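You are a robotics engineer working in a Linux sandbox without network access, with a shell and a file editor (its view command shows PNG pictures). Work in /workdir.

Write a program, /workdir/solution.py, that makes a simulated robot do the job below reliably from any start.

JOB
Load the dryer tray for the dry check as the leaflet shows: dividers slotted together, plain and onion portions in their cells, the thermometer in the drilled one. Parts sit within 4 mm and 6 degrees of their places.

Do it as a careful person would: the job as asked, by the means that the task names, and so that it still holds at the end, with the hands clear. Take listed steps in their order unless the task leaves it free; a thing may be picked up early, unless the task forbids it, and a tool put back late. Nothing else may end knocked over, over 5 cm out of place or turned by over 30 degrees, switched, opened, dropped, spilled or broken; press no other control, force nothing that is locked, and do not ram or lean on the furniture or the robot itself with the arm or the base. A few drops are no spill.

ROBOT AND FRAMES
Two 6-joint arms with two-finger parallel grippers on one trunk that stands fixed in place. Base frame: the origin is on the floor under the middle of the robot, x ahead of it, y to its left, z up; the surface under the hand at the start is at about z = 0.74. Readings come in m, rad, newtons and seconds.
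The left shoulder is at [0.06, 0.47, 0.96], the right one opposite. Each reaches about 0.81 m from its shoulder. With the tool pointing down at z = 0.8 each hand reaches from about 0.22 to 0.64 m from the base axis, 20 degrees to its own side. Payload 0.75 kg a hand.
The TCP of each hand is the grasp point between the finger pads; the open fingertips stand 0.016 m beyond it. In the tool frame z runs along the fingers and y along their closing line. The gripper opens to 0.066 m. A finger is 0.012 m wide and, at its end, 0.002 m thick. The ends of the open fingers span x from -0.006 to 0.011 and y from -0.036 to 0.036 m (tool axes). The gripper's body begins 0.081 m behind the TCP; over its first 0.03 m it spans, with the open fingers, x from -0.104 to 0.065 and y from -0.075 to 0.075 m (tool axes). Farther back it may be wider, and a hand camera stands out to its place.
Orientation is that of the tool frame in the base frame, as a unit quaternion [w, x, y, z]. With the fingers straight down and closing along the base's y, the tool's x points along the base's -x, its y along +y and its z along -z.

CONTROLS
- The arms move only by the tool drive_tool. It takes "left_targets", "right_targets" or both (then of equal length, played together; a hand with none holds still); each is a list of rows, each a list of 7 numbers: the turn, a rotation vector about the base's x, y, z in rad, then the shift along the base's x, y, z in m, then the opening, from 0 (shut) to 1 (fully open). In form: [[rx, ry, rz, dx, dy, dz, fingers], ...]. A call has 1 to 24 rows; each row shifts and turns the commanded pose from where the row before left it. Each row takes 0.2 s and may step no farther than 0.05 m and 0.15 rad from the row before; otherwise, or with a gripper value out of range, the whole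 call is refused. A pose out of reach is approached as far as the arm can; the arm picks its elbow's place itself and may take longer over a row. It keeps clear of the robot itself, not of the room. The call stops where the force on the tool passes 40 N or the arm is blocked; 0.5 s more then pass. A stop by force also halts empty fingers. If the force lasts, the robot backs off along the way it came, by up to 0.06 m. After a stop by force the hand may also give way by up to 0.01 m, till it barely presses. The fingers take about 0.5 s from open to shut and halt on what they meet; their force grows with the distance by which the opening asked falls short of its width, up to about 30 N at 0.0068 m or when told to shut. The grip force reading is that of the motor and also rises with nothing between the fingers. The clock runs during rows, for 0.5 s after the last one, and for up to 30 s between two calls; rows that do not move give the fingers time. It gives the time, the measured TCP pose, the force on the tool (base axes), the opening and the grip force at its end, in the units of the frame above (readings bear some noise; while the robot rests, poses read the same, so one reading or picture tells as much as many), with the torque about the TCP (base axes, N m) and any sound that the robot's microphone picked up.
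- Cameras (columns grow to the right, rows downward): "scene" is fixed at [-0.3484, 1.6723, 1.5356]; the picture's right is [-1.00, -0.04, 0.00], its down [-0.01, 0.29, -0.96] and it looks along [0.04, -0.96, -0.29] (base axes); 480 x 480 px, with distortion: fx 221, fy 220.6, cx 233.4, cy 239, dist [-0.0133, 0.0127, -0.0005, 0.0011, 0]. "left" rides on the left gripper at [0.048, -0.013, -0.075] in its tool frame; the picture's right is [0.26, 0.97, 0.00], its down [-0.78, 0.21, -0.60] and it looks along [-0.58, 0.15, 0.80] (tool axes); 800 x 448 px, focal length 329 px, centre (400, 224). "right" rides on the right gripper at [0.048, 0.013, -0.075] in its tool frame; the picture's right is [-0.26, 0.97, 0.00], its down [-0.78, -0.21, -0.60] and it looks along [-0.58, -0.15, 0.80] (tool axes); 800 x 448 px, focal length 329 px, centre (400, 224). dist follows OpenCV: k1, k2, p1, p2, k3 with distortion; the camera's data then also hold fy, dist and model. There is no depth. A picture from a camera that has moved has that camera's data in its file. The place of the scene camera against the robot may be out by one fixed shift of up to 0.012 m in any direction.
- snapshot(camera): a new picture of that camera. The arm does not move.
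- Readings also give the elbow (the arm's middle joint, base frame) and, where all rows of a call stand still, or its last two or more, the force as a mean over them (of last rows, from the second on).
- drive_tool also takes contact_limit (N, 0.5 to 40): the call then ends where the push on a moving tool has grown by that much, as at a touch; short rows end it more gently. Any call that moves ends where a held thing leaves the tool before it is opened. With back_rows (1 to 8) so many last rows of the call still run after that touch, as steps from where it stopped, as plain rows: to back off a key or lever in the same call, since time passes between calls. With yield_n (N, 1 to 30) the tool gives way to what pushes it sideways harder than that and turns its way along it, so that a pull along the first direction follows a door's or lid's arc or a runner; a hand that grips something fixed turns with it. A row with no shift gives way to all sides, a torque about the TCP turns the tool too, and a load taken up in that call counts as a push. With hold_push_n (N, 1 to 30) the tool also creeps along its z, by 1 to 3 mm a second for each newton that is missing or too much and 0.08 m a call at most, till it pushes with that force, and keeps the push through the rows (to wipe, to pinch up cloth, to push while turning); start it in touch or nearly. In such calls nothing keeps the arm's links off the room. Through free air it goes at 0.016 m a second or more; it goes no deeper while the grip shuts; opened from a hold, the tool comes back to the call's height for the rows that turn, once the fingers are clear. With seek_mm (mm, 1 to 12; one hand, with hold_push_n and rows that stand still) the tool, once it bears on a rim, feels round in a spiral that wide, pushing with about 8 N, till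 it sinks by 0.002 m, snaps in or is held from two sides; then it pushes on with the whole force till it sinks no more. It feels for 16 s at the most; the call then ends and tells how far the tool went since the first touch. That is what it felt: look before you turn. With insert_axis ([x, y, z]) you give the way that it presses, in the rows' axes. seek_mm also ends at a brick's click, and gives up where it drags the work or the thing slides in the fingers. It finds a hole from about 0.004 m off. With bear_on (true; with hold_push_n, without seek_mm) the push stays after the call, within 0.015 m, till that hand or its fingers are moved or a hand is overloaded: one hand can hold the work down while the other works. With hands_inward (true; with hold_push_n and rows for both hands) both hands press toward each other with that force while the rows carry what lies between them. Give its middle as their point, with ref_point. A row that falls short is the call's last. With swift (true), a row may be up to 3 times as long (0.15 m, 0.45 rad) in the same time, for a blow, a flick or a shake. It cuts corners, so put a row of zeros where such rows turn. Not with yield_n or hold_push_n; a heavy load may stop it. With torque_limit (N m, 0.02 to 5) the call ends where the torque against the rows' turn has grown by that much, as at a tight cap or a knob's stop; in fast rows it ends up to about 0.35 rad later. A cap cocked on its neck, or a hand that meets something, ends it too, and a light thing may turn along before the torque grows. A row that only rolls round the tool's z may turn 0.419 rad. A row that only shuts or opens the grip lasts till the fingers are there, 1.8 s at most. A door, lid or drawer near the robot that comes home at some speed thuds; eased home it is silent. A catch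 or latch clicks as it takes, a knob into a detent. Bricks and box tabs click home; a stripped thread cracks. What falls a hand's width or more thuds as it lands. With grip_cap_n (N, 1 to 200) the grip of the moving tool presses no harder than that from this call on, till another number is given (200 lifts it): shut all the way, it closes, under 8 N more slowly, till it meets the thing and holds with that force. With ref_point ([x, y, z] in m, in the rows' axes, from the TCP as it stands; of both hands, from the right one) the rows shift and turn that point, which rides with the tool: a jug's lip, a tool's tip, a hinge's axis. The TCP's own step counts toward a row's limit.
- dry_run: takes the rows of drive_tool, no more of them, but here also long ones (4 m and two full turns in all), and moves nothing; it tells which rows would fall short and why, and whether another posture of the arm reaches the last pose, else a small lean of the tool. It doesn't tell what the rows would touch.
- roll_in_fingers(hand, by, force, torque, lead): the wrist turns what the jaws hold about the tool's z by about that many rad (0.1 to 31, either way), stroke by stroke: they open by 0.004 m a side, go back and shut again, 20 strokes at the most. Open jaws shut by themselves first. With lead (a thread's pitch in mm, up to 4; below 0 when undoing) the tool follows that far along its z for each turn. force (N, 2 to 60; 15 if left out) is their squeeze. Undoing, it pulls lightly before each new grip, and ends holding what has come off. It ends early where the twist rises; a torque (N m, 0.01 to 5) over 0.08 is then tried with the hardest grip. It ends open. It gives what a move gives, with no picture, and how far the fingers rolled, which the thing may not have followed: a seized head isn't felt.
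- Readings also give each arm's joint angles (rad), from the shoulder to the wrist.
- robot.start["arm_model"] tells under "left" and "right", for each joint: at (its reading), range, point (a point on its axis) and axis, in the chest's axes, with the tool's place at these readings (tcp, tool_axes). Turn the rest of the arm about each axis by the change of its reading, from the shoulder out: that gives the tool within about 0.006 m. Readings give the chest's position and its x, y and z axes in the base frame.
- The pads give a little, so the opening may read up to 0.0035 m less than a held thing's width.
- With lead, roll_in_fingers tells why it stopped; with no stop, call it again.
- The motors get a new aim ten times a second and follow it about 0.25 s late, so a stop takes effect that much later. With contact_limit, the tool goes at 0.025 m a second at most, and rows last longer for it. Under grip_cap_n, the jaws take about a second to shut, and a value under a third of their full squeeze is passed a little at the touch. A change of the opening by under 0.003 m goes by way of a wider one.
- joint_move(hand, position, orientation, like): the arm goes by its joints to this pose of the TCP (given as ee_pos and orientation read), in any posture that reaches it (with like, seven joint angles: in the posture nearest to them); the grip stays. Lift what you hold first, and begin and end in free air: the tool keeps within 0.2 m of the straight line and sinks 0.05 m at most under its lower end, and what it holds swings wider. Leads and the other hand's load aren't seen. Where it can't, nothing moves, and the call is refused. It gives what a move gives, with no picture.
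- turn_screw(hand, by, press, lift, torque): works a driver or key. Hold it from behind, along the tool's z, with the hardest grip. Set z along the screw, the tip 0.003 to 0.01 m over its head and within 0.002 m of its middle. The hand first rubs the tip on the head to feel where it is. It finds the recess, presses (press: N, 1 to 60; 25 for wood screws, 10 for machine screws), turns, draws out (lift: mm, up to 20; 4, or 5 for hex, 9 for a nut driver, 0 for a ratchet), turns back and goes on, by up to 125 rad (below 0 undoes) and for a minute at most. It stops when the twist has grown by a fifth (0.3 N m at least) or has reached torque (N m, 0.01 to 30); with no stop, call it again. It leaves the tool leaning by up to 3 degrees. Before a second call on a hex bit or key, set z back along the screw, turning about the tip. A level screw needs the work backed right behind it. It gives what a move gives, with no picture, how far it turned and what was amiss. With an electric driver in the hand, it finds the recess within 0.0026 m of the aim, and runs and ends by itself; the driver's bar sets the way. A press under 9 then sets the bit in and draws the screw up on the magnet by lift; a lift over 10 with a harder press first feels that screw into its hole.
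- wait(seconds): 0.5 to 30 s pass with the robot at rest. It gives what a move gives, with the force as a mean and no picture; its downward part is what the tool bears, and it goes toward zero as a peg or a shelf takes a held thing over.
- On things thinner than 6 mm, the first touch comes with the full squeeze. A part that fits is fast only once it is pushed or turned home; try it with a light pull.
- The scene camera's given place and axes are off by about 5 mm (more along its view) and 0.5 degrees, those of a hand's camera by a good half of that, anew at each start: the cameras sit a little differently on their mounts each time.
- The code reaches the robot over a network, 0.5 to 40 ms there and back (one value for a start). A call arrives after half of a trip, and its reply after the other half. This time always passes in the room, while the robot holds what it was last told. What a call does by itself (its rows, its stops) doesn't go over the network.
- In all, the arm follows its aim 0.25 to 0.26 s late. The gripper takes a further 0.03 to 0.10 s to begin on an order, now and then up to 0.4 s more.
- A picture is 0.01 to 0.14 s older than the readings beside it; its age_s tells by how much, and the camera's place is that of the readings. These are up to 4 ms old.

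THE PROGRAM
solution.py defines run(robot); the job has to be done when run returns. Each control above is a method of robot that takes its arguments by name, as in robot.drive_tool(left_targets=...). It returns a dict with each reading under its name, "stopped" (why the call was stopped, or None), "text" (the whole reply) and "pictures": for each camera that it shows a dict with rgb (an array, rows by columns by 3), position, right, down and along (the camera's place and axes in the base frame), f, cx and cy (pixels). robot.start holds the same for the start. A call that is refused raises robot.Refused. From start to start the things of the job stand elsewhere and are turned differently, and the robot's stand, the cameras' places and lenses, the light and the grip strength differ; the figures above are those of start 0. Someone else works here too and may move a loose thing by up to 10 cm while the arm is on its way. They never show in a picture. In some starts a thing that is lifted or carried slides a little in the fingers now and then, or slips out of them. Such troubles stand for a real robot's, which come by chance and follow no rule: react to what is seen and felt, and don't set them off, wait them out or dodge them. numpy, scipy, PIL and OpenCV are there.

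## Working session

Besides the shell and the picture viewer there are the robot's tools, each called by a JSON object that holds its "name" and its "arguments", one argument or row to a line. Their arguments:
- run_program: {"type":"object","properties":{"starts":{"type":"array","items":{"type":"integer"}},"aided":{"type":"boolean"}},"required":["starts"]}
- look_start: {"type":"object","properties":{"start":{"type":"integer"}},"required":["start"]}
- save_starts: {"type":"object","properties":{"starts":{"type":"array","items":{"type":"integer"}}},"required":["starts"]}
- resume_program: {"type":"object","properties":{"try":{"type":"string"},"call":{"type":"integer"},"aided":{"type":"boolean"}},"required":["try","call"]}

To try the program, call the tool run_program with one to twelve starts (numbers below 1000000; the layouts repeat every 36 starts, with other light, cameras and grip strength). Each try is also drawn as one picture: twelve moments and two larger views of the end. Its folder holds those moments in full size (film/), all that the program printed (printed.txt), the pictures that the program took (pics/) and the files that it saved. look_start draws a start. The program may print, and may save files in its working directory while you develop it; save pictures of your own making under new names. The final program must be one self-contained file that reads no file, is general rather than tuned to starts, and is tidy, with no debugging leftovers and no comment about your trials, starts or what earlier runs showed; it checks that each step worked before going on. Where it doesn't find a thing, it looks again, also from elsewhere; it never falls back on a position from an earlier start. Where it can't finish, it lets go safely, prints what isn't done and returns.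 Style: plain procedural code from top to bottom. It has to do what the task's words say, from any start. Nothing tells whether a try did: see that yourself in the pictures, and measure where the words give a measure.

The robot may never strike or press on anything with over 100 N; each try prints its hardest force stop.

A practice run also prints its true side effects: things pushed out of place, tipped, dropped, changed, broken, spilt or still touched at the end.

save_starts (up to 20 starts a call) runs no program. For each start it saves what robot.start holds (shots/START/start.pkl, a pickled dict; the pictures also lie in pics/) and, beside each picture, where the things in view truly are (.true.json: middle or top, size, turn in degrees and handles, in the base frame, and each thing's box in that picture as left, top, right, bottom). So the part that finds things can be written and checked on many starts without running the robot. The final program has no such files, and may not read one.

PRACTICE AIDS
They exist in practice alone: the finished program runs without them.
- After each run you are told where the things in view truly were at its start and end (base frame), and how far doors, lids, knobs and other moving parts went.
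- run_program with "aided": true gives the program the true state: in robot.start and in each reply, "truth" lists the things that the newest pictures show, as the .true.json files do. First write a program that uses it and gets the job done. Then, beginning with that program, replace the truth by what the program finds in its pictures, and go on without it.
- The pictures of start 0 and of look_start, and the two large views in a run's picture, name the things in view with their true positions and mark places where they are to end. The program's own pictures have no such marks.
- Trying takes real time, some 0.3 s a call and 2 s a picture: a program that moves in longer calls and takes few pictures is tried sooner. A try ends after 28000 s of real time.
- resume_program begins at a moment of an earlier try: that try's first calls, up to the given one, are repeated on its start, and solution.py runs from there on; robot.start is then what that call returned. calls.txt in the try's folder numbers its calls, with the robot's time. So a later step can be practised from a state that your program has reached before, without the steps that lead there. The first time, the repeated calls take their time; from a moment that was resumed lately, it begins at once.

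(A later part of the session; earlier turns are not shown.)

```bash
cd /workdir && cat src/k_job.py src/m_run.py
```

```text
# ------------------------------------------------------------------ loading the tray

def cells(*spots):
    """Places for portions in the tray's frame, whose x runs to the robot's right and whose y away from it."""
    return [shift(column * PITCH, row * 0.0468, 0.0035) for column, row in spots]


STEPS = {"long": [shift(z=0.0005)],
         "cross": [flat(x, 0, 0.0005, np.pi / 2) for x in NOTCHES[[2, 1, 3, 0]]],
         "plain": cells((-1, 1), (-1, -1), (-2, 1), (-2, -1)),
         "onion": cells((0, 1), (0, -1), (1, 1), (1, -1), (2, 1)),
         "drilled": cells((2, -1))}
AIMED, ALLOWED = {"long": 0.0018, "cross": 0.0026, "plain": 0.0026, "onion": 0.0026, "drilled": 0.002}, 0.0037
PORTIONS = ("plain", "onion", "drilled")
NEAREST_TRAY, EASY, HARD, MOST_HANDLING, MOST_LEAN = 0.44, 3.0, 5.0, 6, np.radians(5.2)


def lies_at(thing, pose, tolerance=None):
    """Whether a thing lies at a pose, either way round."""
    local, tolerance = inverse(pose) @ thing.pose, tolerance or thing.tolerance
    angle = np.arccos(min(abs(local[0, 0]), 1))
    return (np.linalg.norm(local[:3, 3]) < tolerance and local[2, 2] > 0.995
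            and angle < tolerance / (0.15 if thing.name == "long" else 0.04))


def open_places(w, sort):
    """The places for a sort of thing that are not filled, and the things of that sort that are in none."""
    goals = [w.tray.pose @ place for place in STEPS[sort]]
    things = [thing for thing in w.things if thing.sort == sort]
    return ([goal for goal in goals if not any(lies_at(thing, goal) for thing in things)],
            [thing for thing in things if not any(lies_at(thing, goal) for goal in goals)])


def next_step(w):
    """The sort of thing in the leaflet's first step that is not done."""
    return next((sort for sort in STEPS if open_places(w, sort)[0]), None)


def free_way(w, direction):
    """How far the tray can slide toward the robot (-1) or away from it (1), and the thing that stops it."""
    stops, half = [(np.inf, None)], w.tray.kind.size / 2
    for thing in w.things[2:]:
        along, across, _ = body_points(thing, inverse(w.tray.pose) @ thing.pose).T
        if not thing.in_tray and max(along.min(), -along.max()) < half[0] + 0.006 and across.mean() * direction > 0:
            stops.append(((across * direction).min() - half[1] - 0.02, thing))
    return min(stops, key=lambda stop: stop[0])


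def slide_tray(w, goal):
    w.subject = w.tray
    plan = plan_move(w, w.tray, w.tray.pose, goal)
    if plan is None:
        raise Trouble("the tray's rim is out of reach")
    slide(w, plan)


def free_spots(w, thing, near=None):
    """Level spots where a thing can be put: the nearest to a point first or, without one, beside the tray's way."""
    if thing.name == "long":
        return [w.tray.pose @ shift(0, y, 0.0005) for y in (-0.04, -0.06)]
    around = obstacles(surroundings(w) + boxes_of(other for other in w.things[1:] if other is not thing))
    spots, full_turn = [], 2 * np.pi if thing.name == "thermometer" else np.pi
    for x, y, yaw in itertools.product(np.arange(-0.15, 0.16, 0.025), np.arange(-0.545, 0.55, 0.025),
                                       np.arange(0, full_turn, np.pi / 4)):
        pose = resting(w, thing.name, *(w.board.pose[:2, 3] + (x, y)), yaw)
        level = pose[2, 2] > 0.9999
        if thing.name == "thermometer":
            pose = pose @ frame(thing.pose[:3, :3], (0, 0, dial_height(np.arccos(thing.pose[2, 2])) - STEM_END))
        points = body_points(thing, pose)
        aside = near is not None or np.abs(points[:, 1] - w.tray.pose[1, 3]).min() > 0.275
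        if level and aside and clearance(around, points) > 0.015:
            spots.append(pose)
    return sorted(spots, key=lambda pose: np.linalg.norm(pose[:2, 3] - (thing.pose[:2, 3] if near is None else near)))


def move_on(w, thing, spots, leads_on=lambda spot: True):
    """Carry a thing to the first of these spots that it can be taken to and that leads on. Returns whether one does."""
    if thing.handled > MOST_HANDLING or not plan_move(w, thing, thing.pose):
        return False
    for limit, spot in itertools.product((EASY, 25), spots[:60]):
        plan = plan_move(w, thing, thing.pose, spot, limit)
        if plan and leads_on(spot):
            w.subject = thing
            carry(w, plan, w.tray if over_tray(w, *spot[:2, 3]) else w.board)
            return True
    return False


def put_aside(w, thing):
    if not move_on(w, thing, free_spots(w, thing)):
        raise Trouble(f"the {thing.name} is in the way")


def load(w, plan):
    """Take a thing to its place in the tray. A cross divider goes by the notch that the long one has there."""
    thing = w.subject = plan.thing
    long = next(other for other in w.things if other.name == "long")
    if thing.in_tray and abs(thing.pose[2, 3] - plan.end[2, 3]) < 0.002 and lies_at(thing, plan.end, 0.015):
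        start = inverse(w.tray.pose) @ thing.pose
        slide(w, plan)
        for other in w.things:
            if thing is long and other.name == "cross" and other.in_tray:
                moved = long.pose @ inverse(w.tray.pose @ start) @ other.pose
                other.pose = resting(w, "cross", *moved[:2, 3], yaw_of(moved))
                other.inspected, other.tolerance = False, ROUGHLY
    elif thing.name == "cross":
        level = w.tray.pose @ about(2, np.pi * (long.pose[:3, 0] @ w.tray.pose[:3, 0] < 0)) @ STEPS["long"][0]
        plan.end = long.pose @ inverse(level) @ plan.end
        carry(w, plan, long)
    else:
        carry(w, plan, w.tray)


def allow_for_notches(w):
    """Bring the measured places of dividers that are slotted together within the play of their notches."""
    long, offsets = the(w, "long"), []
    for thing, notch in itertools.product(w.things, NOTCHES):
        if thing.name == "cross" and long and lies_at(thing, long.pose @ flat(notch, 0, 0, np.pi / 2), ROUGHLY):
            along, across, _ = place_of(inverse(long.pose), thing.pose[:3, 3])
            thing.pose = shift(*long.pose[:3, 1] * (np.clip(across, -0.0012, 0.0012) - across)) @ thing.pose
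            offsets.append(along - notch)
    if len(offsets) > 1:
        long.pose = long.pose @ shift(np.mean(offsets) - np.clip(np.mean(offsets), -0.0008, 0.0008))


def inspect(w):
    """Measure all that lies in the tray. What was set down since the last time has to lie close to its place,
    but dividers are left alone within the job's limits once portions lie between them."""
    w.subject = None
    views = survey(w, 0)
    for thing in w.things:
        if thing.name in COUNTS and thing.in_tray and not thing.inspected and not well_shown(views, thing):
            views += look_around(w, thing.pose[:3, 3])
    take_stock(w, views)
    allow_for_notches(w)
    filled = any(thing.name == "portion" and thing.in_tray for thing in w.things)
    for thing in w.things:
        if thing.sort in AIMED:
            fresh = thing.tolerance == ROUGHLY and (thing.name == "portion" or not filled)
            thing.tolerance = min(AIMED[thing.sort] + 0.0003 * thing.handled, ALLOWED) if fresh else ALLOWED
        thing.inspected = True
    note(w, "inspect", views)


def bring_nearer(w, things, goal):
    """Put one of the things where a hand can take it on to the goal, or turn one that no hand can grip."""
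    empty = [cell for sort in PORTIONS if things[0].name == "portion" for cell in open_places(w, sort)[0]]
    for thing in things:
        if move_on(w, thing, empty + free_spots(w, thing), lambda spot: plan_move(w, thing, spot, goal)):
            return
    for thing in things:
        push = thing.name == "portion" and not thing.in_tray and plan_push(w, thing)
        if push:
            w.subject = thing
            push_round(w, push)
            return
    w.subject = min(things, key=lambda thing: thing.seen)
    raise Trouble(f"no {things[0].sort} one can be brought to its place")


def advance(w, sort):
    """Bring one thing to its place or, failing that, do something that makes it possible."""
    goals, things = open_places(w, sort)
    if not things:
        w.subject = min((thing for thing in w.things if thing.name == "portion"), key=lambda thing: thing.sighting)
        raise Trouble(f"no {sort} one is left")
    strays = [thing for thing in things if thing.in_tray]
    goal = goals[0]
    if strays:
        things = strays[:1]
        goal = next((goal for goal in goals if lies_at(things[0], goal, 0.03)), goal)
    plans = [plan_move(w, thing, thing.pose, goal) for thing in things]
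    plan = min(filter(None, plans), key=lambda plan: plan.cost - 10 * plan.thing.pose[0, 3], default=None)
    gap, blocker = free_way(w, -1)
    wanted = w.tray.pose[0, 3] - NEAREST_TRAY
    note(w, "plan", sort, plan, gap, wanted)
    cost = plan.cost if plan else np.inf
    if cost > EASY and min(gap, wanted) > 0.02:
        slide_tray(w, shift(-min(gap, wanted)) @ w.tray.pose)
    elif cost > HARD and wanted > 0.02 and blocker.name == "portion" and move_on(w, blocker, free_spots(w, blocker)):
        return
    elif plan:
        load(w, plan)
    elif not (wanted > 0.02 and move_on(w, blocker, free_spots(w, blocker))):
        bring_nearer(w, things, goal)


def see_standing(w, drilled, thing):
    """Look at a thermometer that was put in the hole from all round. Returns whether it stands there."""
    seat = shift(*place_of(drilled.pose, (0, 0, SEATED)))
    if thing is None or np.linalg.norm(thing.pose[:3, 3] - seat[:3, 3]) > 0.03:
        return False
    views = look_around(w, seat[:3, 3], 1.0, 0.17)
    refit(w, views, drilled, STILL)
    thing.pose = seat = shift(*place_of(drilled.pose, (0, 0, SEATED)))
    refit(w, views, thing, STANDING)
    note(w, "found", thing, step_between(seat, thing.pose))
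    return thing.seen > 0.28


def seat_again(w, drilled, thing):
    plan = plan_entry(w, thing, drilled)
    thing.pose = nudged(plan.end, np.r_[thing.pose[:3, 3] - plan.end[:3, 3], np.cross(plan.end[:3, 2], thing.pose[:3, 2])])
    drilled.inspected = False
    carry(w, plan, drilled)


def stand_thermometer(w):
    """Bring the thermometer a step nearer to standing upright in the drilled portion, or see that it does."""
    drilled, thing, w.subject = the(w, "drilled"), the(w, "thermometer"), None
    if see_standing(w, drilled, thing):
        height = thing.pose[2, 3] - drilled.pose[2, 3]
        w.finished = height < SEATED + 0.002 and thing.pose[2, 2] > np.cos(MOST_LEAN)
        if not w.finished:
            set_upright(w, thing, drilled) if height < SEATED + 0.002 else seat_again(w, drilled, thing)
        return
    thing = seek_thermometer(w)
    offer, entry = plan_offer(w, thing, thing.pose), plan_entry(w, thing, drilled)
    note(w, "offer", offer and offer.cost, entry and entry.cost)
    if offer:
        drilled.inspected = False
        carry(w, offer, drilled, entry)
    elif not move_on(w, thing, free_spots(w, thing, (w.tray.pose[0, 3] - 0.18, np.clip(thing.pose[1, 3], 0, 0.35))),
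                     lambda spot: plan_offer(w, thing, spot)):
        raise Trouble("the thermometer is out of reach")


def recover(w):
    """After a trouble: let go, and find the thing again that was being handled."""
    withdraw(w)
    thing, w.subject, w.troubled, w.finished = w.subject, None, False, False
    if thing is None or thing.name == "thermometer":
        return
    if thing is w.tray:
        w.surveys += 1
        views = survey(w, w.surveys)
        refit(w, views, w.tray, LYING, (0.015, 0.008, 0.004, 0.002, 0.001))
        if w.tray.seen < 0.45:
            move_to(w, w.tray, find_tray(w, views).pose)
            refit(w, views, w.tray, LYING, (0.015, 0.008, 0.004, 0.002, 0.001))
        take_stock(w, views)
    else:
        find_again(w, thing)


# ------------------------------------------------------------------ the job

MOST_STEPS, MOST_TROUBLES, MOST_ALIKE = 120, 20, 8


def get_bearings(w):
    """Survey the table, calibrate the arms, and find the things."""
    views = survey(w, w.surveys)
    w.surveys += 1
    calibrate(w, views)
    take_stock(w, views)
    w.home = w.tray.pose
    find_again(w)
    find_thermometer(w, odd_spots(w, views, 3))


def tray_astray(w):
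    """Whether the tray stands off the place where it was found; the more tries, the more is let pass."""
    corners = CORNERS * w.tray.kind.size
    return np.abs(place_of(w.tray.pose, corners) - place_of(w.home, corners))[:, :2].max() > 0.001 * (1 + w.returns)


def return_tray(w):
    gap, blocker = free_way(w, 1)
    if blocker and gap + 0.015 < w.home[0, 3] - w.tray.pose[0, 3]:
        put_aside(w, blocker)
    else:
        w.returns += 1
        slide_tray(w, w.home)


def work(w):
    """Do the next thing that the job needs."""
    if w.troubled:
        return recover(w)
    if w.home is None:
        return get_bearings(w)
    if missing(w):
        return find_again(w)
    sort = next_step(w)
    unchecked = {thing.name for thing in w.things if thing.name in COUNTS and thing.in_tray and not thing.inspected}
    if unchecked and sort is None or unchecked - {"portion"} and sort not in COUNTS:
        return inspect(w)
    if sort:
        return advance(w, sort)
    if tray_astray(w):
        return return_tray(w)
    return stand_thermometer(w)


def left_undone(w):
    if w.home is None:
        return ["everything, as the tray was not found"]
    undone = [f"{len(open_places(w, sort)[0])} {sort} {'divider' if sort in COUNTS else 'portion'}(s) not in place"
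              for sort in STEPS if open_places(w, sort)[0]]
    return undone + ["the tray not back in its place"] * bool(tray_astray(w)) + ["the thermometer not seen standing in its hole"]


def run(robot):
    w = SimpleNamespace(robot=robot, arms={hand: new_arm(hand, robot.start) for hand in HANDS}, things=[], home=None,
                        subject=None, surveys=0, returns=0, troubled=False, finished=False)
    if RESUME:  # dev
        w = resume(robot, RESUME)  # dev
    troubles = []
    for _ in range(MOST_STEPS):
        checkpoint(w)  # dev
        try:
            work(w)
        except (Trouble, robot.Refused) as trouble:
            print("Trouble:", trouble)
            note(w, "TROUBLE", str(trouble))
            w.troubled = True
            troubles.append(str(trouble))
        if w.finished or len(troubles) >= MOST_TROUBLES or max(map(troubles.count, troubles), default=0) >= MOST_ALIKE:
            break
    try:
        withdraw(w)
        if not w.finished and w.home is not None and tray_astray(w):
            return_tray(w)
        park_others(w, [])
        go_to(w, {hand: shift(y=-0.28 * arm.side, z=0.04) @ parking(arm) for hand, arm in w.arms.items()})
    except (Trouble, robot.Refused) as trouble:
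        print("The hands are not parked:", trouble)
    print("The tray is loaded." if w.finished else "Not done: " + "; ".join(left_undone(w)) + ".")
```

```bash
cd /workdir && cat src/c_things.py src/ef_thermo.py
```

```text
# ------------------------------------------------------------------ the things

TABLE_TOP, BOARD_TOP, TRAY_FLOOR = 0.740, 0.748, 0.751
PITCH, NOTCH = 0.0984, 0.005
NOTCHES = PITCH * np.array([-1.5, -0.5, 0.5, 1.5])


def block(length, width, height, x=0.0, z=0.0, y=0.0):
    """A box as its lowest and highest corner."""
    half = np.array([length, width, height]) / 2
    return np.array([[x, y, z] - half, [x, y, z] + half])


def divider_blocks(length, foot, notches, notched_side):
    """A strip with a foot at each end and notches of half its height."""
    inner = length / 2 - 0.003
    cuts = [-inner] + [x + side * NOTCH / 2 for x in notches for side in (-1, 1)] + [inner]
    return ([block(2 * inner, 0.003, 0.008, z=-0.004 * notched_side)]
            + [block(b - a, 0.003, 0.008, (a + b) / 2, 0.004 * notched_side) for a, b in zip(cuts[::2], cuts[1::2])]
            + [block(0.003, foot, 0.016, end * (inner + 0.0015)) for end in (-1, 1)])


def kind(size, blocks, colour, ground=None, rounding=0.0, rough=0.0002, spacing=0.008, solids=None):
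    """A kind of thing: the rounded blocks that make its outline, its colour, the colour behind its edges,
    their roughness, and the solids that it fills."""
    return SimpleNamespace(size=np.array(size), blocks=blocks, colour=colour, ground=ground, rounding=rounding,
                           rough=rough, spacing=spacing, solids=np.array(blocks if solids is None else solids))


TRAY_SOLIDS = ([block(0.5, 0.19, 0.003, z=-0.009)] + [block(0.52, 0.006, 0.02, y=y) for y in (-0.0985, 0.0985)]
               + [block(0.006, 0.2, 0.02, x=x) for x in (-0.2565, 0.2565)])
KINDS = {
    "board": kind((0.9, 0.375, 0.008), [block(0.9, 0.375, 0.008)], "green", "grey", rough=0.0005),
    "tray": kind((0.52, 0.204, 0.021), [block(0.5168, 0.2006, 0.0001, z=0.0089)], "grey", "green", 0.0012, 0.0005,
                 solids=TRAY_SOLIDS),
    "long": kind((0.498, 0.04, 0.016), divider_blocks(0.498, 0.04, NOTCHES, 1), "blue", spacing=0.0035),
    "cross": kind((0.183, 0.016, 0.016), divider_blocks(0.183, 0.016, [0.0], -1), "blue", spacing=0.0025),
    "portion": kind((0.09, 0.058, 0.022), [block(0.0803, 0.0484, 0.015, z=0.0005)], "brown", None, 0.0038,
                    0.0008, 0.003, [block(0.088, 0.056, 0.022)]),
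    "thermometer": kind((0.03, 0.03, 0.073), [], "steel", solids=[block(0.027, 0.027, 0.009),
                                                                  block(0.003, 0.003, 0.032, z=-0.0205)]),
    "stand": kind((0.044, 0.044, 0.026), [], "dark", solids=[block(0.04, 0.04, 0.006, z=-0.01), block(0.019, 0.019, 0.026)]),
    "fingers": kind((0, 0, 0), [], "dark", rough=0.00005),
}
FINGER_EDGES = np.array([[[0.00884, -0.00069, 0.016], [0.01634, 0.01418, -0.02]],
                         [[0.00233, -0.00215, 0.016], [-0.01402, 0.00236, -0.03]]])
FINGER_HULLS = [[(0.0068, 0, 0.017), (0.0068, 0.002, 0.017), (-0.005, 0, 0.017), (0.021, 0.021, -0.038),
                 (0.018, 0, -0.038), (-0.02, 0.001, -0.06), (-0.02, 0.026, -0.06)],
                [(x, y, z) for x, z in ((0.015, -0.035), (0.027, -0.047), (0.03, -0.06), (0, -0.07))
                 for y in (0.001, 0.023)]]
CORNERS = np.array(list(itertools.product((-0.5, 0.5), repeat=3)))


def new_thing(name, pose, hand=None):
    """A thing's pose is in the base frame or, while a hand holds it, in that hand's tool frame."""
    return SimpleNamespace(name=name, sort=name, kind=KINDS[name], pose=pose, hand=hand, in_tray=False,
                           shown=0, seen=0.0, ends_seen=0.0, sighting=0.0, handled=0, inspected=True, tolerance=0.003)


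def the(w, sort):
    return next((thing for thing in w.things if thing.sort == sort), None)


def surroundings(w):
    """The bin and the leaflet that stand behind the board, as boxes with their poses."""
    board = flat(*w.board.pose[:2, 3], TABLE_TOP, yaw_of(w.board.pose) % np.pi - np.pi / 2)
    return [(board, block(0.3, 0.37, 0.16, x=0.38, y=0.07)), (board, block(0.24, 0.43, 0.16, x=0.38, y=0.07)),
            (board, block(0.24, 0.36, 0.28, x=0.38, y=0.07)),
            (board @ shift(0.205, -0.38) @ about(1, np.pi / 6), block(0.2, 0.47, 0.4, x=0.1, z=0.12))]


def move_to(w, thing, pose):
    """Note a thing's new pose; the tray takes its contents along."""
    if thing.name == "tray":
        for other in w.things:
            if other.in_tray:
                other.pose = pose @ inverse(thing.pose) @ other.pose
    thing.pose = pose


def where(w, thing):
    return thing.pose if thing.hand is None else tool_pose(w.arms[thing.hand]) @ thing.pose


def over_tray(w, x, y):
    return (np.abs(place_of(inverse(w.tray.pose), (x, y, 0))[:2]) < w.tray.kind.size[:2] / 2).all()


def resting(w, name, x, y, yaw):
    """The pose of a thing that lies in the tray, on the board, on the table or aslant across the board's edge."""
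    size, board = KINDS[name].size, w.board.pose
    if over_tray(w, x, y):
        return flat(x, y, TRAY_FLOOR + size[2] / 2, yaw)
    beyond = np.abs(place_of(inverse(board), (x, y, 0))[:2]) - w.board.kind.size[:2] / 2
    axis = int(beyond.argmax())
    outward = board[:3, axis] * np.sign(board[:2, axis] @ ((x, y) - board[:2, 3]))
    extent = np.abs(outward @ about(2, yaw)[:3, :2]) @ size[:2] / 2
    if beyond[axis] <= 0:
        return flat(x, y, BOARD_TOP + size[2] / 2, yaw)
    if beyond[axis] >= extent:
        return flat(x, y, TABLE_TOP + size[2] / 2, yaw)
    slope = (BOARD_TOP - TABLE_TOP) / (beyond[axis] + extent)
    return nudged(flat(x, y, TABLE_TOP + slope * extent + size[2] / 2, yaw),
                  np.r_[0, 0, 0, np.cross(UP, outward) * min(slope, 0.25)])


# ------------------------------------------------------------------ finding the thermometer

DIAL_RADIUS, DIAL_HALF, STEM_RADIUS, STEM_END = 0.0144, 0.0045, 0.0013, 0.0365


def clear_of_known(w, view, others=()):
    """A mask of the pixels that show neither the fingers, nor a known thing, nor the board's edge, nor other boxes."""
    mask, camera, parts = clear_of_fingers(view), camera_in(view), np.linspace(0, 1, 9)
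    rim = [block(0.9, 0.001, 0.008, y=y) for y in (-0.1875, 0.1875)] + [block(0.001, 0.375, 0.008, x=x)
                                                                        for x in (-0.45, 0.45)]
    boxes = [*others, *((w.board.pose, edge) for edge in rim)]
    boxes += [(pose_in(w, view, thing), solid) for thing in w.things[1:] if thing.name != "thermometer"
              for solid in thing.kind.solids]
    for pose, (low, high) in boxes:
        points = low - 0.002 + np.array(list(itertools.product(parts, parts, (0, 1)))) * (high - low + 0.004)
        pixels, depths = pixels_of(view.arm, camera, place_of(pose, points))
        if (depths > 0.02).sum() > 2:
            cv2.fillConvexPoly(mask, cv2.convexHull(np.int32(pixels[depths > 0.02])), 0)
    return cv2.erode(mask, np.ones((3, 3), np.uint8))


def edge_field(view, blur):
    """Each pixel's edge as a vector: its length up to one for strength, its angle twice the edge's."""
    logs = cv2.GaussianBlur(np.log(np.float32(view.rgb) + 12), (0, 0), blur)
    x, y = cv2.Sobel(logs, -1, 1, 0) / 8, cv2.Sobel(logs, -1, 0, 1) / 8
    field = np.dstack([(x * x - y * y).sum(axis=2), (2 * x * y).sum(axis=2)])
    slope = np.sqrt(np.linalg.norm(field, axis=2, keepdims=True)) + 1e-6
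    return field / (slope * (slope + np.float32(0.06 / blur)))


def thermometer_outline(eye, middles, axes):
    """For many poses: points on the dial's and the stem's edges, their directions, and which are visible."""
    sight = eye - middles
    above = (sight * axes).sum(axis=1)[:, None]
    toward = unit(sight - above * axes + 1e-9)
    middles, axes, toward = middles[:, None], axes[:, None], toward[:, None]
    across = np.cross(axes, toward)
    angles = np.linspace(0, 2 * np.pi, 14, endpoint=False)[:, None]
    out, tangent = np.cos(angles) * toward + np.sin(angles) * across, np.cos(angles) * across - np.sin(angles) * toward
    depths = np.linspace(DIAL_HALF + 0.003, STEM_END - 0.003, 8)
    aside = np.linalg.norm(sight - above * axes[:, 0], axis=1)[:, None]
    shown = (above < 0) | ((depths - DIAL_HALF) * aside > DIAL_RADIUS * (above + depths))
    parts = []
    for side in (-1, 1):
        parts += [(middles + side * DIAL_HALF * axes + DIAL_RADIUS * out, tangent,
                   (side * above > DIAL_HALF) | (np.cos(angles.T) * aside > DIAL_RADIUS)),
                  (middles - depths[:, None] * axes + side * STEM_RADIUS * across, axes.repeat(8, axis=1), shown),
                  (middles + side * DIAL_RADIUS * across + [[-0.002], [0.002]] * axes, axes.repeat(2, axis=1),
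                   (aside > np.abs(above) / 2).repeat(2, axis=1))]
    return [np.concatenate(part, axis=1) for part in zip(*parts)]


def edge_match(view, field, middles, axes):
    """How well the picture's edges bear out each of many poses of the thermometer, and how much of it is in view."""
    camera = inverse(camera_in(view))
    points, directions, visible = thermometer_outline(np.zeros(3), place_of(camera, middles), axes @ camera[:3, :3].T)
    slopes = points[..., :2] / np.maximum(points[..., 2:], 0.01)
    x, y = np.moveaxis(unit(directions[..., :2] - slopes * directions[..., 2:] + 1e-9), -1, 0)
    edges = sample(field, view.arm.centre + view.arm.focal * slopes)
    match = edges[..., 0] * (y * y - x * x) - edges[..., 1] * 2 * x * y
    return (visible * match).mean(axis=1), (visible * edges.any(axis=2)).mean(axis=1)


def match_thermometer(views, masks, middles, axes, restrain):
    """Breed the best of many guesses at the dial's middle and axis; `restrain` mends them and gives their costs.

    Returns the best one's score, the share of its edges in view that match, and its pose.
    """
    chance = np.random.default_rng(0)
    for blur, spreads in ((1.8, (0.002, 0.0015)), (1.3, (0.0012, 0.0009, 0.0006)), (0.9, (0.0004, 0.0002, 0.0001))):
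        fields = [edge_field(view, blur) * (mask[..., None] > 0) for view, mask in zip(views, masks)]
        for spread in spreads:
            costs = restrain(middles, axes)
            scores, shown = np.mean([edge_match(*pair, middles, axes) for pair in zip(views, fields)], axis=0)
            best = np.argsort(costs - scores)[:10 + int(40000 * spread)]
            parents = chance.choice(best, 800)
            middles = np.r_[middles[best], middles[parents] + chance.normal(0, spread, (800, 3))]
            axes = np.r_[axes[best], unit(axes[parents] + chance.normal(0, 50 * spread, (800, 3)))]
    pose = flat(*middles[0], np.arctan2(axes[0, 1], axes[0, 0])) @ about(1, np.arccos(np.clip(axes[0, 2], -1, 1)))
    return scores[best[0]], scores[best[0]] / (shown[best[0]] + 0.05), pose


def match_again(w, views, thing, doubt):
    """Update the thermometer near where it is thought to be; the doubt is along its holder's axes."""
    holder = np.eye(4) if thing.hand is None else tool_pose(w.arms[thing.hand])
    expected, chance = holder @ thing.pose, np.random.default_rng(0)
    middle, axis, inward = expected[:3, 3], expected[:3, 2], holder[:3, :3]

    def restrain(middles, axes):
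        steps = np.clip(np.c_[(middles - middle) @ inward, np.cross(axis, axes) @ inward] / doubt, -3, 3)
        middles[:] = middle + (steps * doubt)[:, :3] @ inward.T
        axes[:] = unit(axis + np.cross((steps * doubt)[:, 3:] @ inward.T, axis))
        return 0.004 * (steps**2).sum(axis=1)

    guesses = chance.normal(0, 1.3 * doubt, (5000, 6))
    _, thing.seen, pose = match_thermometer(views, [clear_of_fingers(view) for view in views], middle + guesses[:, :3] @ inward.T,
                                            unit(axis + np.cross(guesses[:, 3:] @ inward.T, axis)), restrain)
    step = np.r_[pose[:3, 3] - middle, np.cross(axis, pose[:3, 2])]
    thing.pose, thing.ends_seen = inverse(holder) @ nudged(expected, step), 1.0
    w.measured = [SimpleNamespace(view=view, thermometer=True) for view in views]  # dev


def dial_height(tilt):
    """How high the dial's middle is over the surface that it rests on."""
    return DIAL_RADIUS * np.sin(tilt) + DIAL_HALF * np.abs(np.cos(tilt))


def match_lying(w, views, masks, spot, reach):
    """Match a thermometer that lies near a spot: flat on its face, on its side, or propped on an edge."""
    def rest(middles, axes, least, most):
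        """Keep the tilts between two bounds, and the dials' lowest points near the surface under them."""
        tilts = np.clip(np.arccos(axes[:, 2]), *np.radians([least, most]))
        axes[:] = np.c_[np.sin(tilts)[:, None] * unit(axes[:, :2]), np.cos(tilts)]
        beyond = (np.abs(place_of(inverse(w.board.pose), middles)[:, :2]) - w.board.kind.size[:2] / 2).max(axis=1)
        floor = np.clip(middles[:, 2] - dial_height(tilts), np.where(beyond < -DIAL_RADIUS, BOARD_TOP, TABLE_TOP) - 0.001,
                        np.where(beyond < DIAL_RADIUS, BOARD_TOP, TABLE_TOP) + 0.001 + heap)
        middles[:, 2] = floor + dial_height(tilts)
        return 0

    chance, results, heap = np.random.default_rng(0), [], 0.025 * over_tray(w, *spot[:2])
    for least, most, count, favour in ((179.9, 180, 1500, 1.1), (45, 110, 9000, 1.0), (110, 175, 4000, 0.9)):
        tilts, yaws = np.radians(chance.uniform(least, most, count)), chance.uniform(0, 2 * np.pi, count)
        middles = spot + chance.uniform((-reach, -reach, -0.016), (reach, reach, 0.009 + heap), (count, 3))
        axes = np.c_[np.sin(tilts) * np.cos(yaws), np.sin(tilts) * np.sin(yaws), np.cos(tilts)]
        score, share, pose = match_thermometer(views, masks, middles, axes, lambda m, a: rest(m, a, least, most))
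        results.append((favour * score, share, pose))
    w.results = results  # dev
    return max(results, key=lambda result: result[0])


def centre_on_hole(view, portion):
    """Shift a picture's camera so that the drilled portion's hole lies where it shows. Returns whether it shows."""
    grid = np.stack(np.meshgrid(*[np.arange(-0.018, 0.0181, 0.0005)] * 2, [0.011]), axis=-1)[:, :, 0]
    pixels = pixels_of(view.arm, camera_in(view), place_of(portion.pose, grid.reshape(-1, 3)))[0].reshape(73, 73, 2)
    red, free = sample(view.rgb, pixels)[..., 0], sample(clear_of_fingers(view), pixels) > 250
    if free.mean() < 0.5:
        return False
    dark = np.float32(ramp(red / np.median(red[free]), 0.5, 0.3)) * free
    spot = grid[cv2.minMaxLoc(cv2.GaussianBlur(dark, (0, 0), 7))[3][::-1]]
    near = np.linalg.norm(grid - spot, axis=2) < 0.008
    if (dark * near).sum() < 200 or free[near].mean() < 0.9:
        return False
    view.slack[:2] -= portion.pose[:2, :2] @ np.average(grid[near], axis=0, weights=dark[near])[:2]
    return True


def odd_spots(w, views, count):
    """The spots with the most edges that nothing known explains, or where something covers a loaded portion."""
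    strengths = [255 * ramp(np.linalg.norm(edge_field(view, 1.2), axis=2), 0.15, 0.45) for view in views]
    masks = [clear_of_known(w, view, surroundings(w)) for view in views]
    plan = np.nan_to_num(plan_view(views, strengths, masks, BOARD_TOP + 0.004))
    plan *= area_of(plan, shift(0.1) @ w.board.pose, np.array([1.17, 0.59, 0]))
    covered = np.nan_to_num(1 - colour_plan(views, "brown", TRAY_FLOOR + 0.024))
    for thing in w.things:
        if thing.name == "portion" and thing.in_tray:
            plan += covered * area_of(plan, thing.pose, thing.kind.size - 0.012)
    plan = cv2.GaussianBlur(plan, (0, 0), 0.009 / CELL)
    spots = []
    for _ in range(count):
        cell = cv2.minMaxLoc(plan)[3]
        cv2.circle(plan, cell, int(0.04 / CELL), 0, -1)
        spots.append(np.r_[WORK_AREA[0] + CELL * np.array(cell), BOARD_TOP + 0.008])
    return spots


def best_views(views, point, count):
    return sorted(views, key=lambda view: -sight_quality(view, point))[:count]


def sight_quality(view, point):
    """How well a picture shows a point: more for near and steep, zero if it is out of sight."""
    camera = camera_in(view)
    pixels, depths = pixels_of(view.arm, camera, point + 0.012 * CORNERS * (2, 2, 0))
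    sight = camera[:3, 3] - point
    shown = (sample(clear_of_fingers(view), pixels) > 250) & (depths > 0.03)
    return shown.mean() ** 2 * sight[2] / np.linalg.norm(sight) ** 3
```

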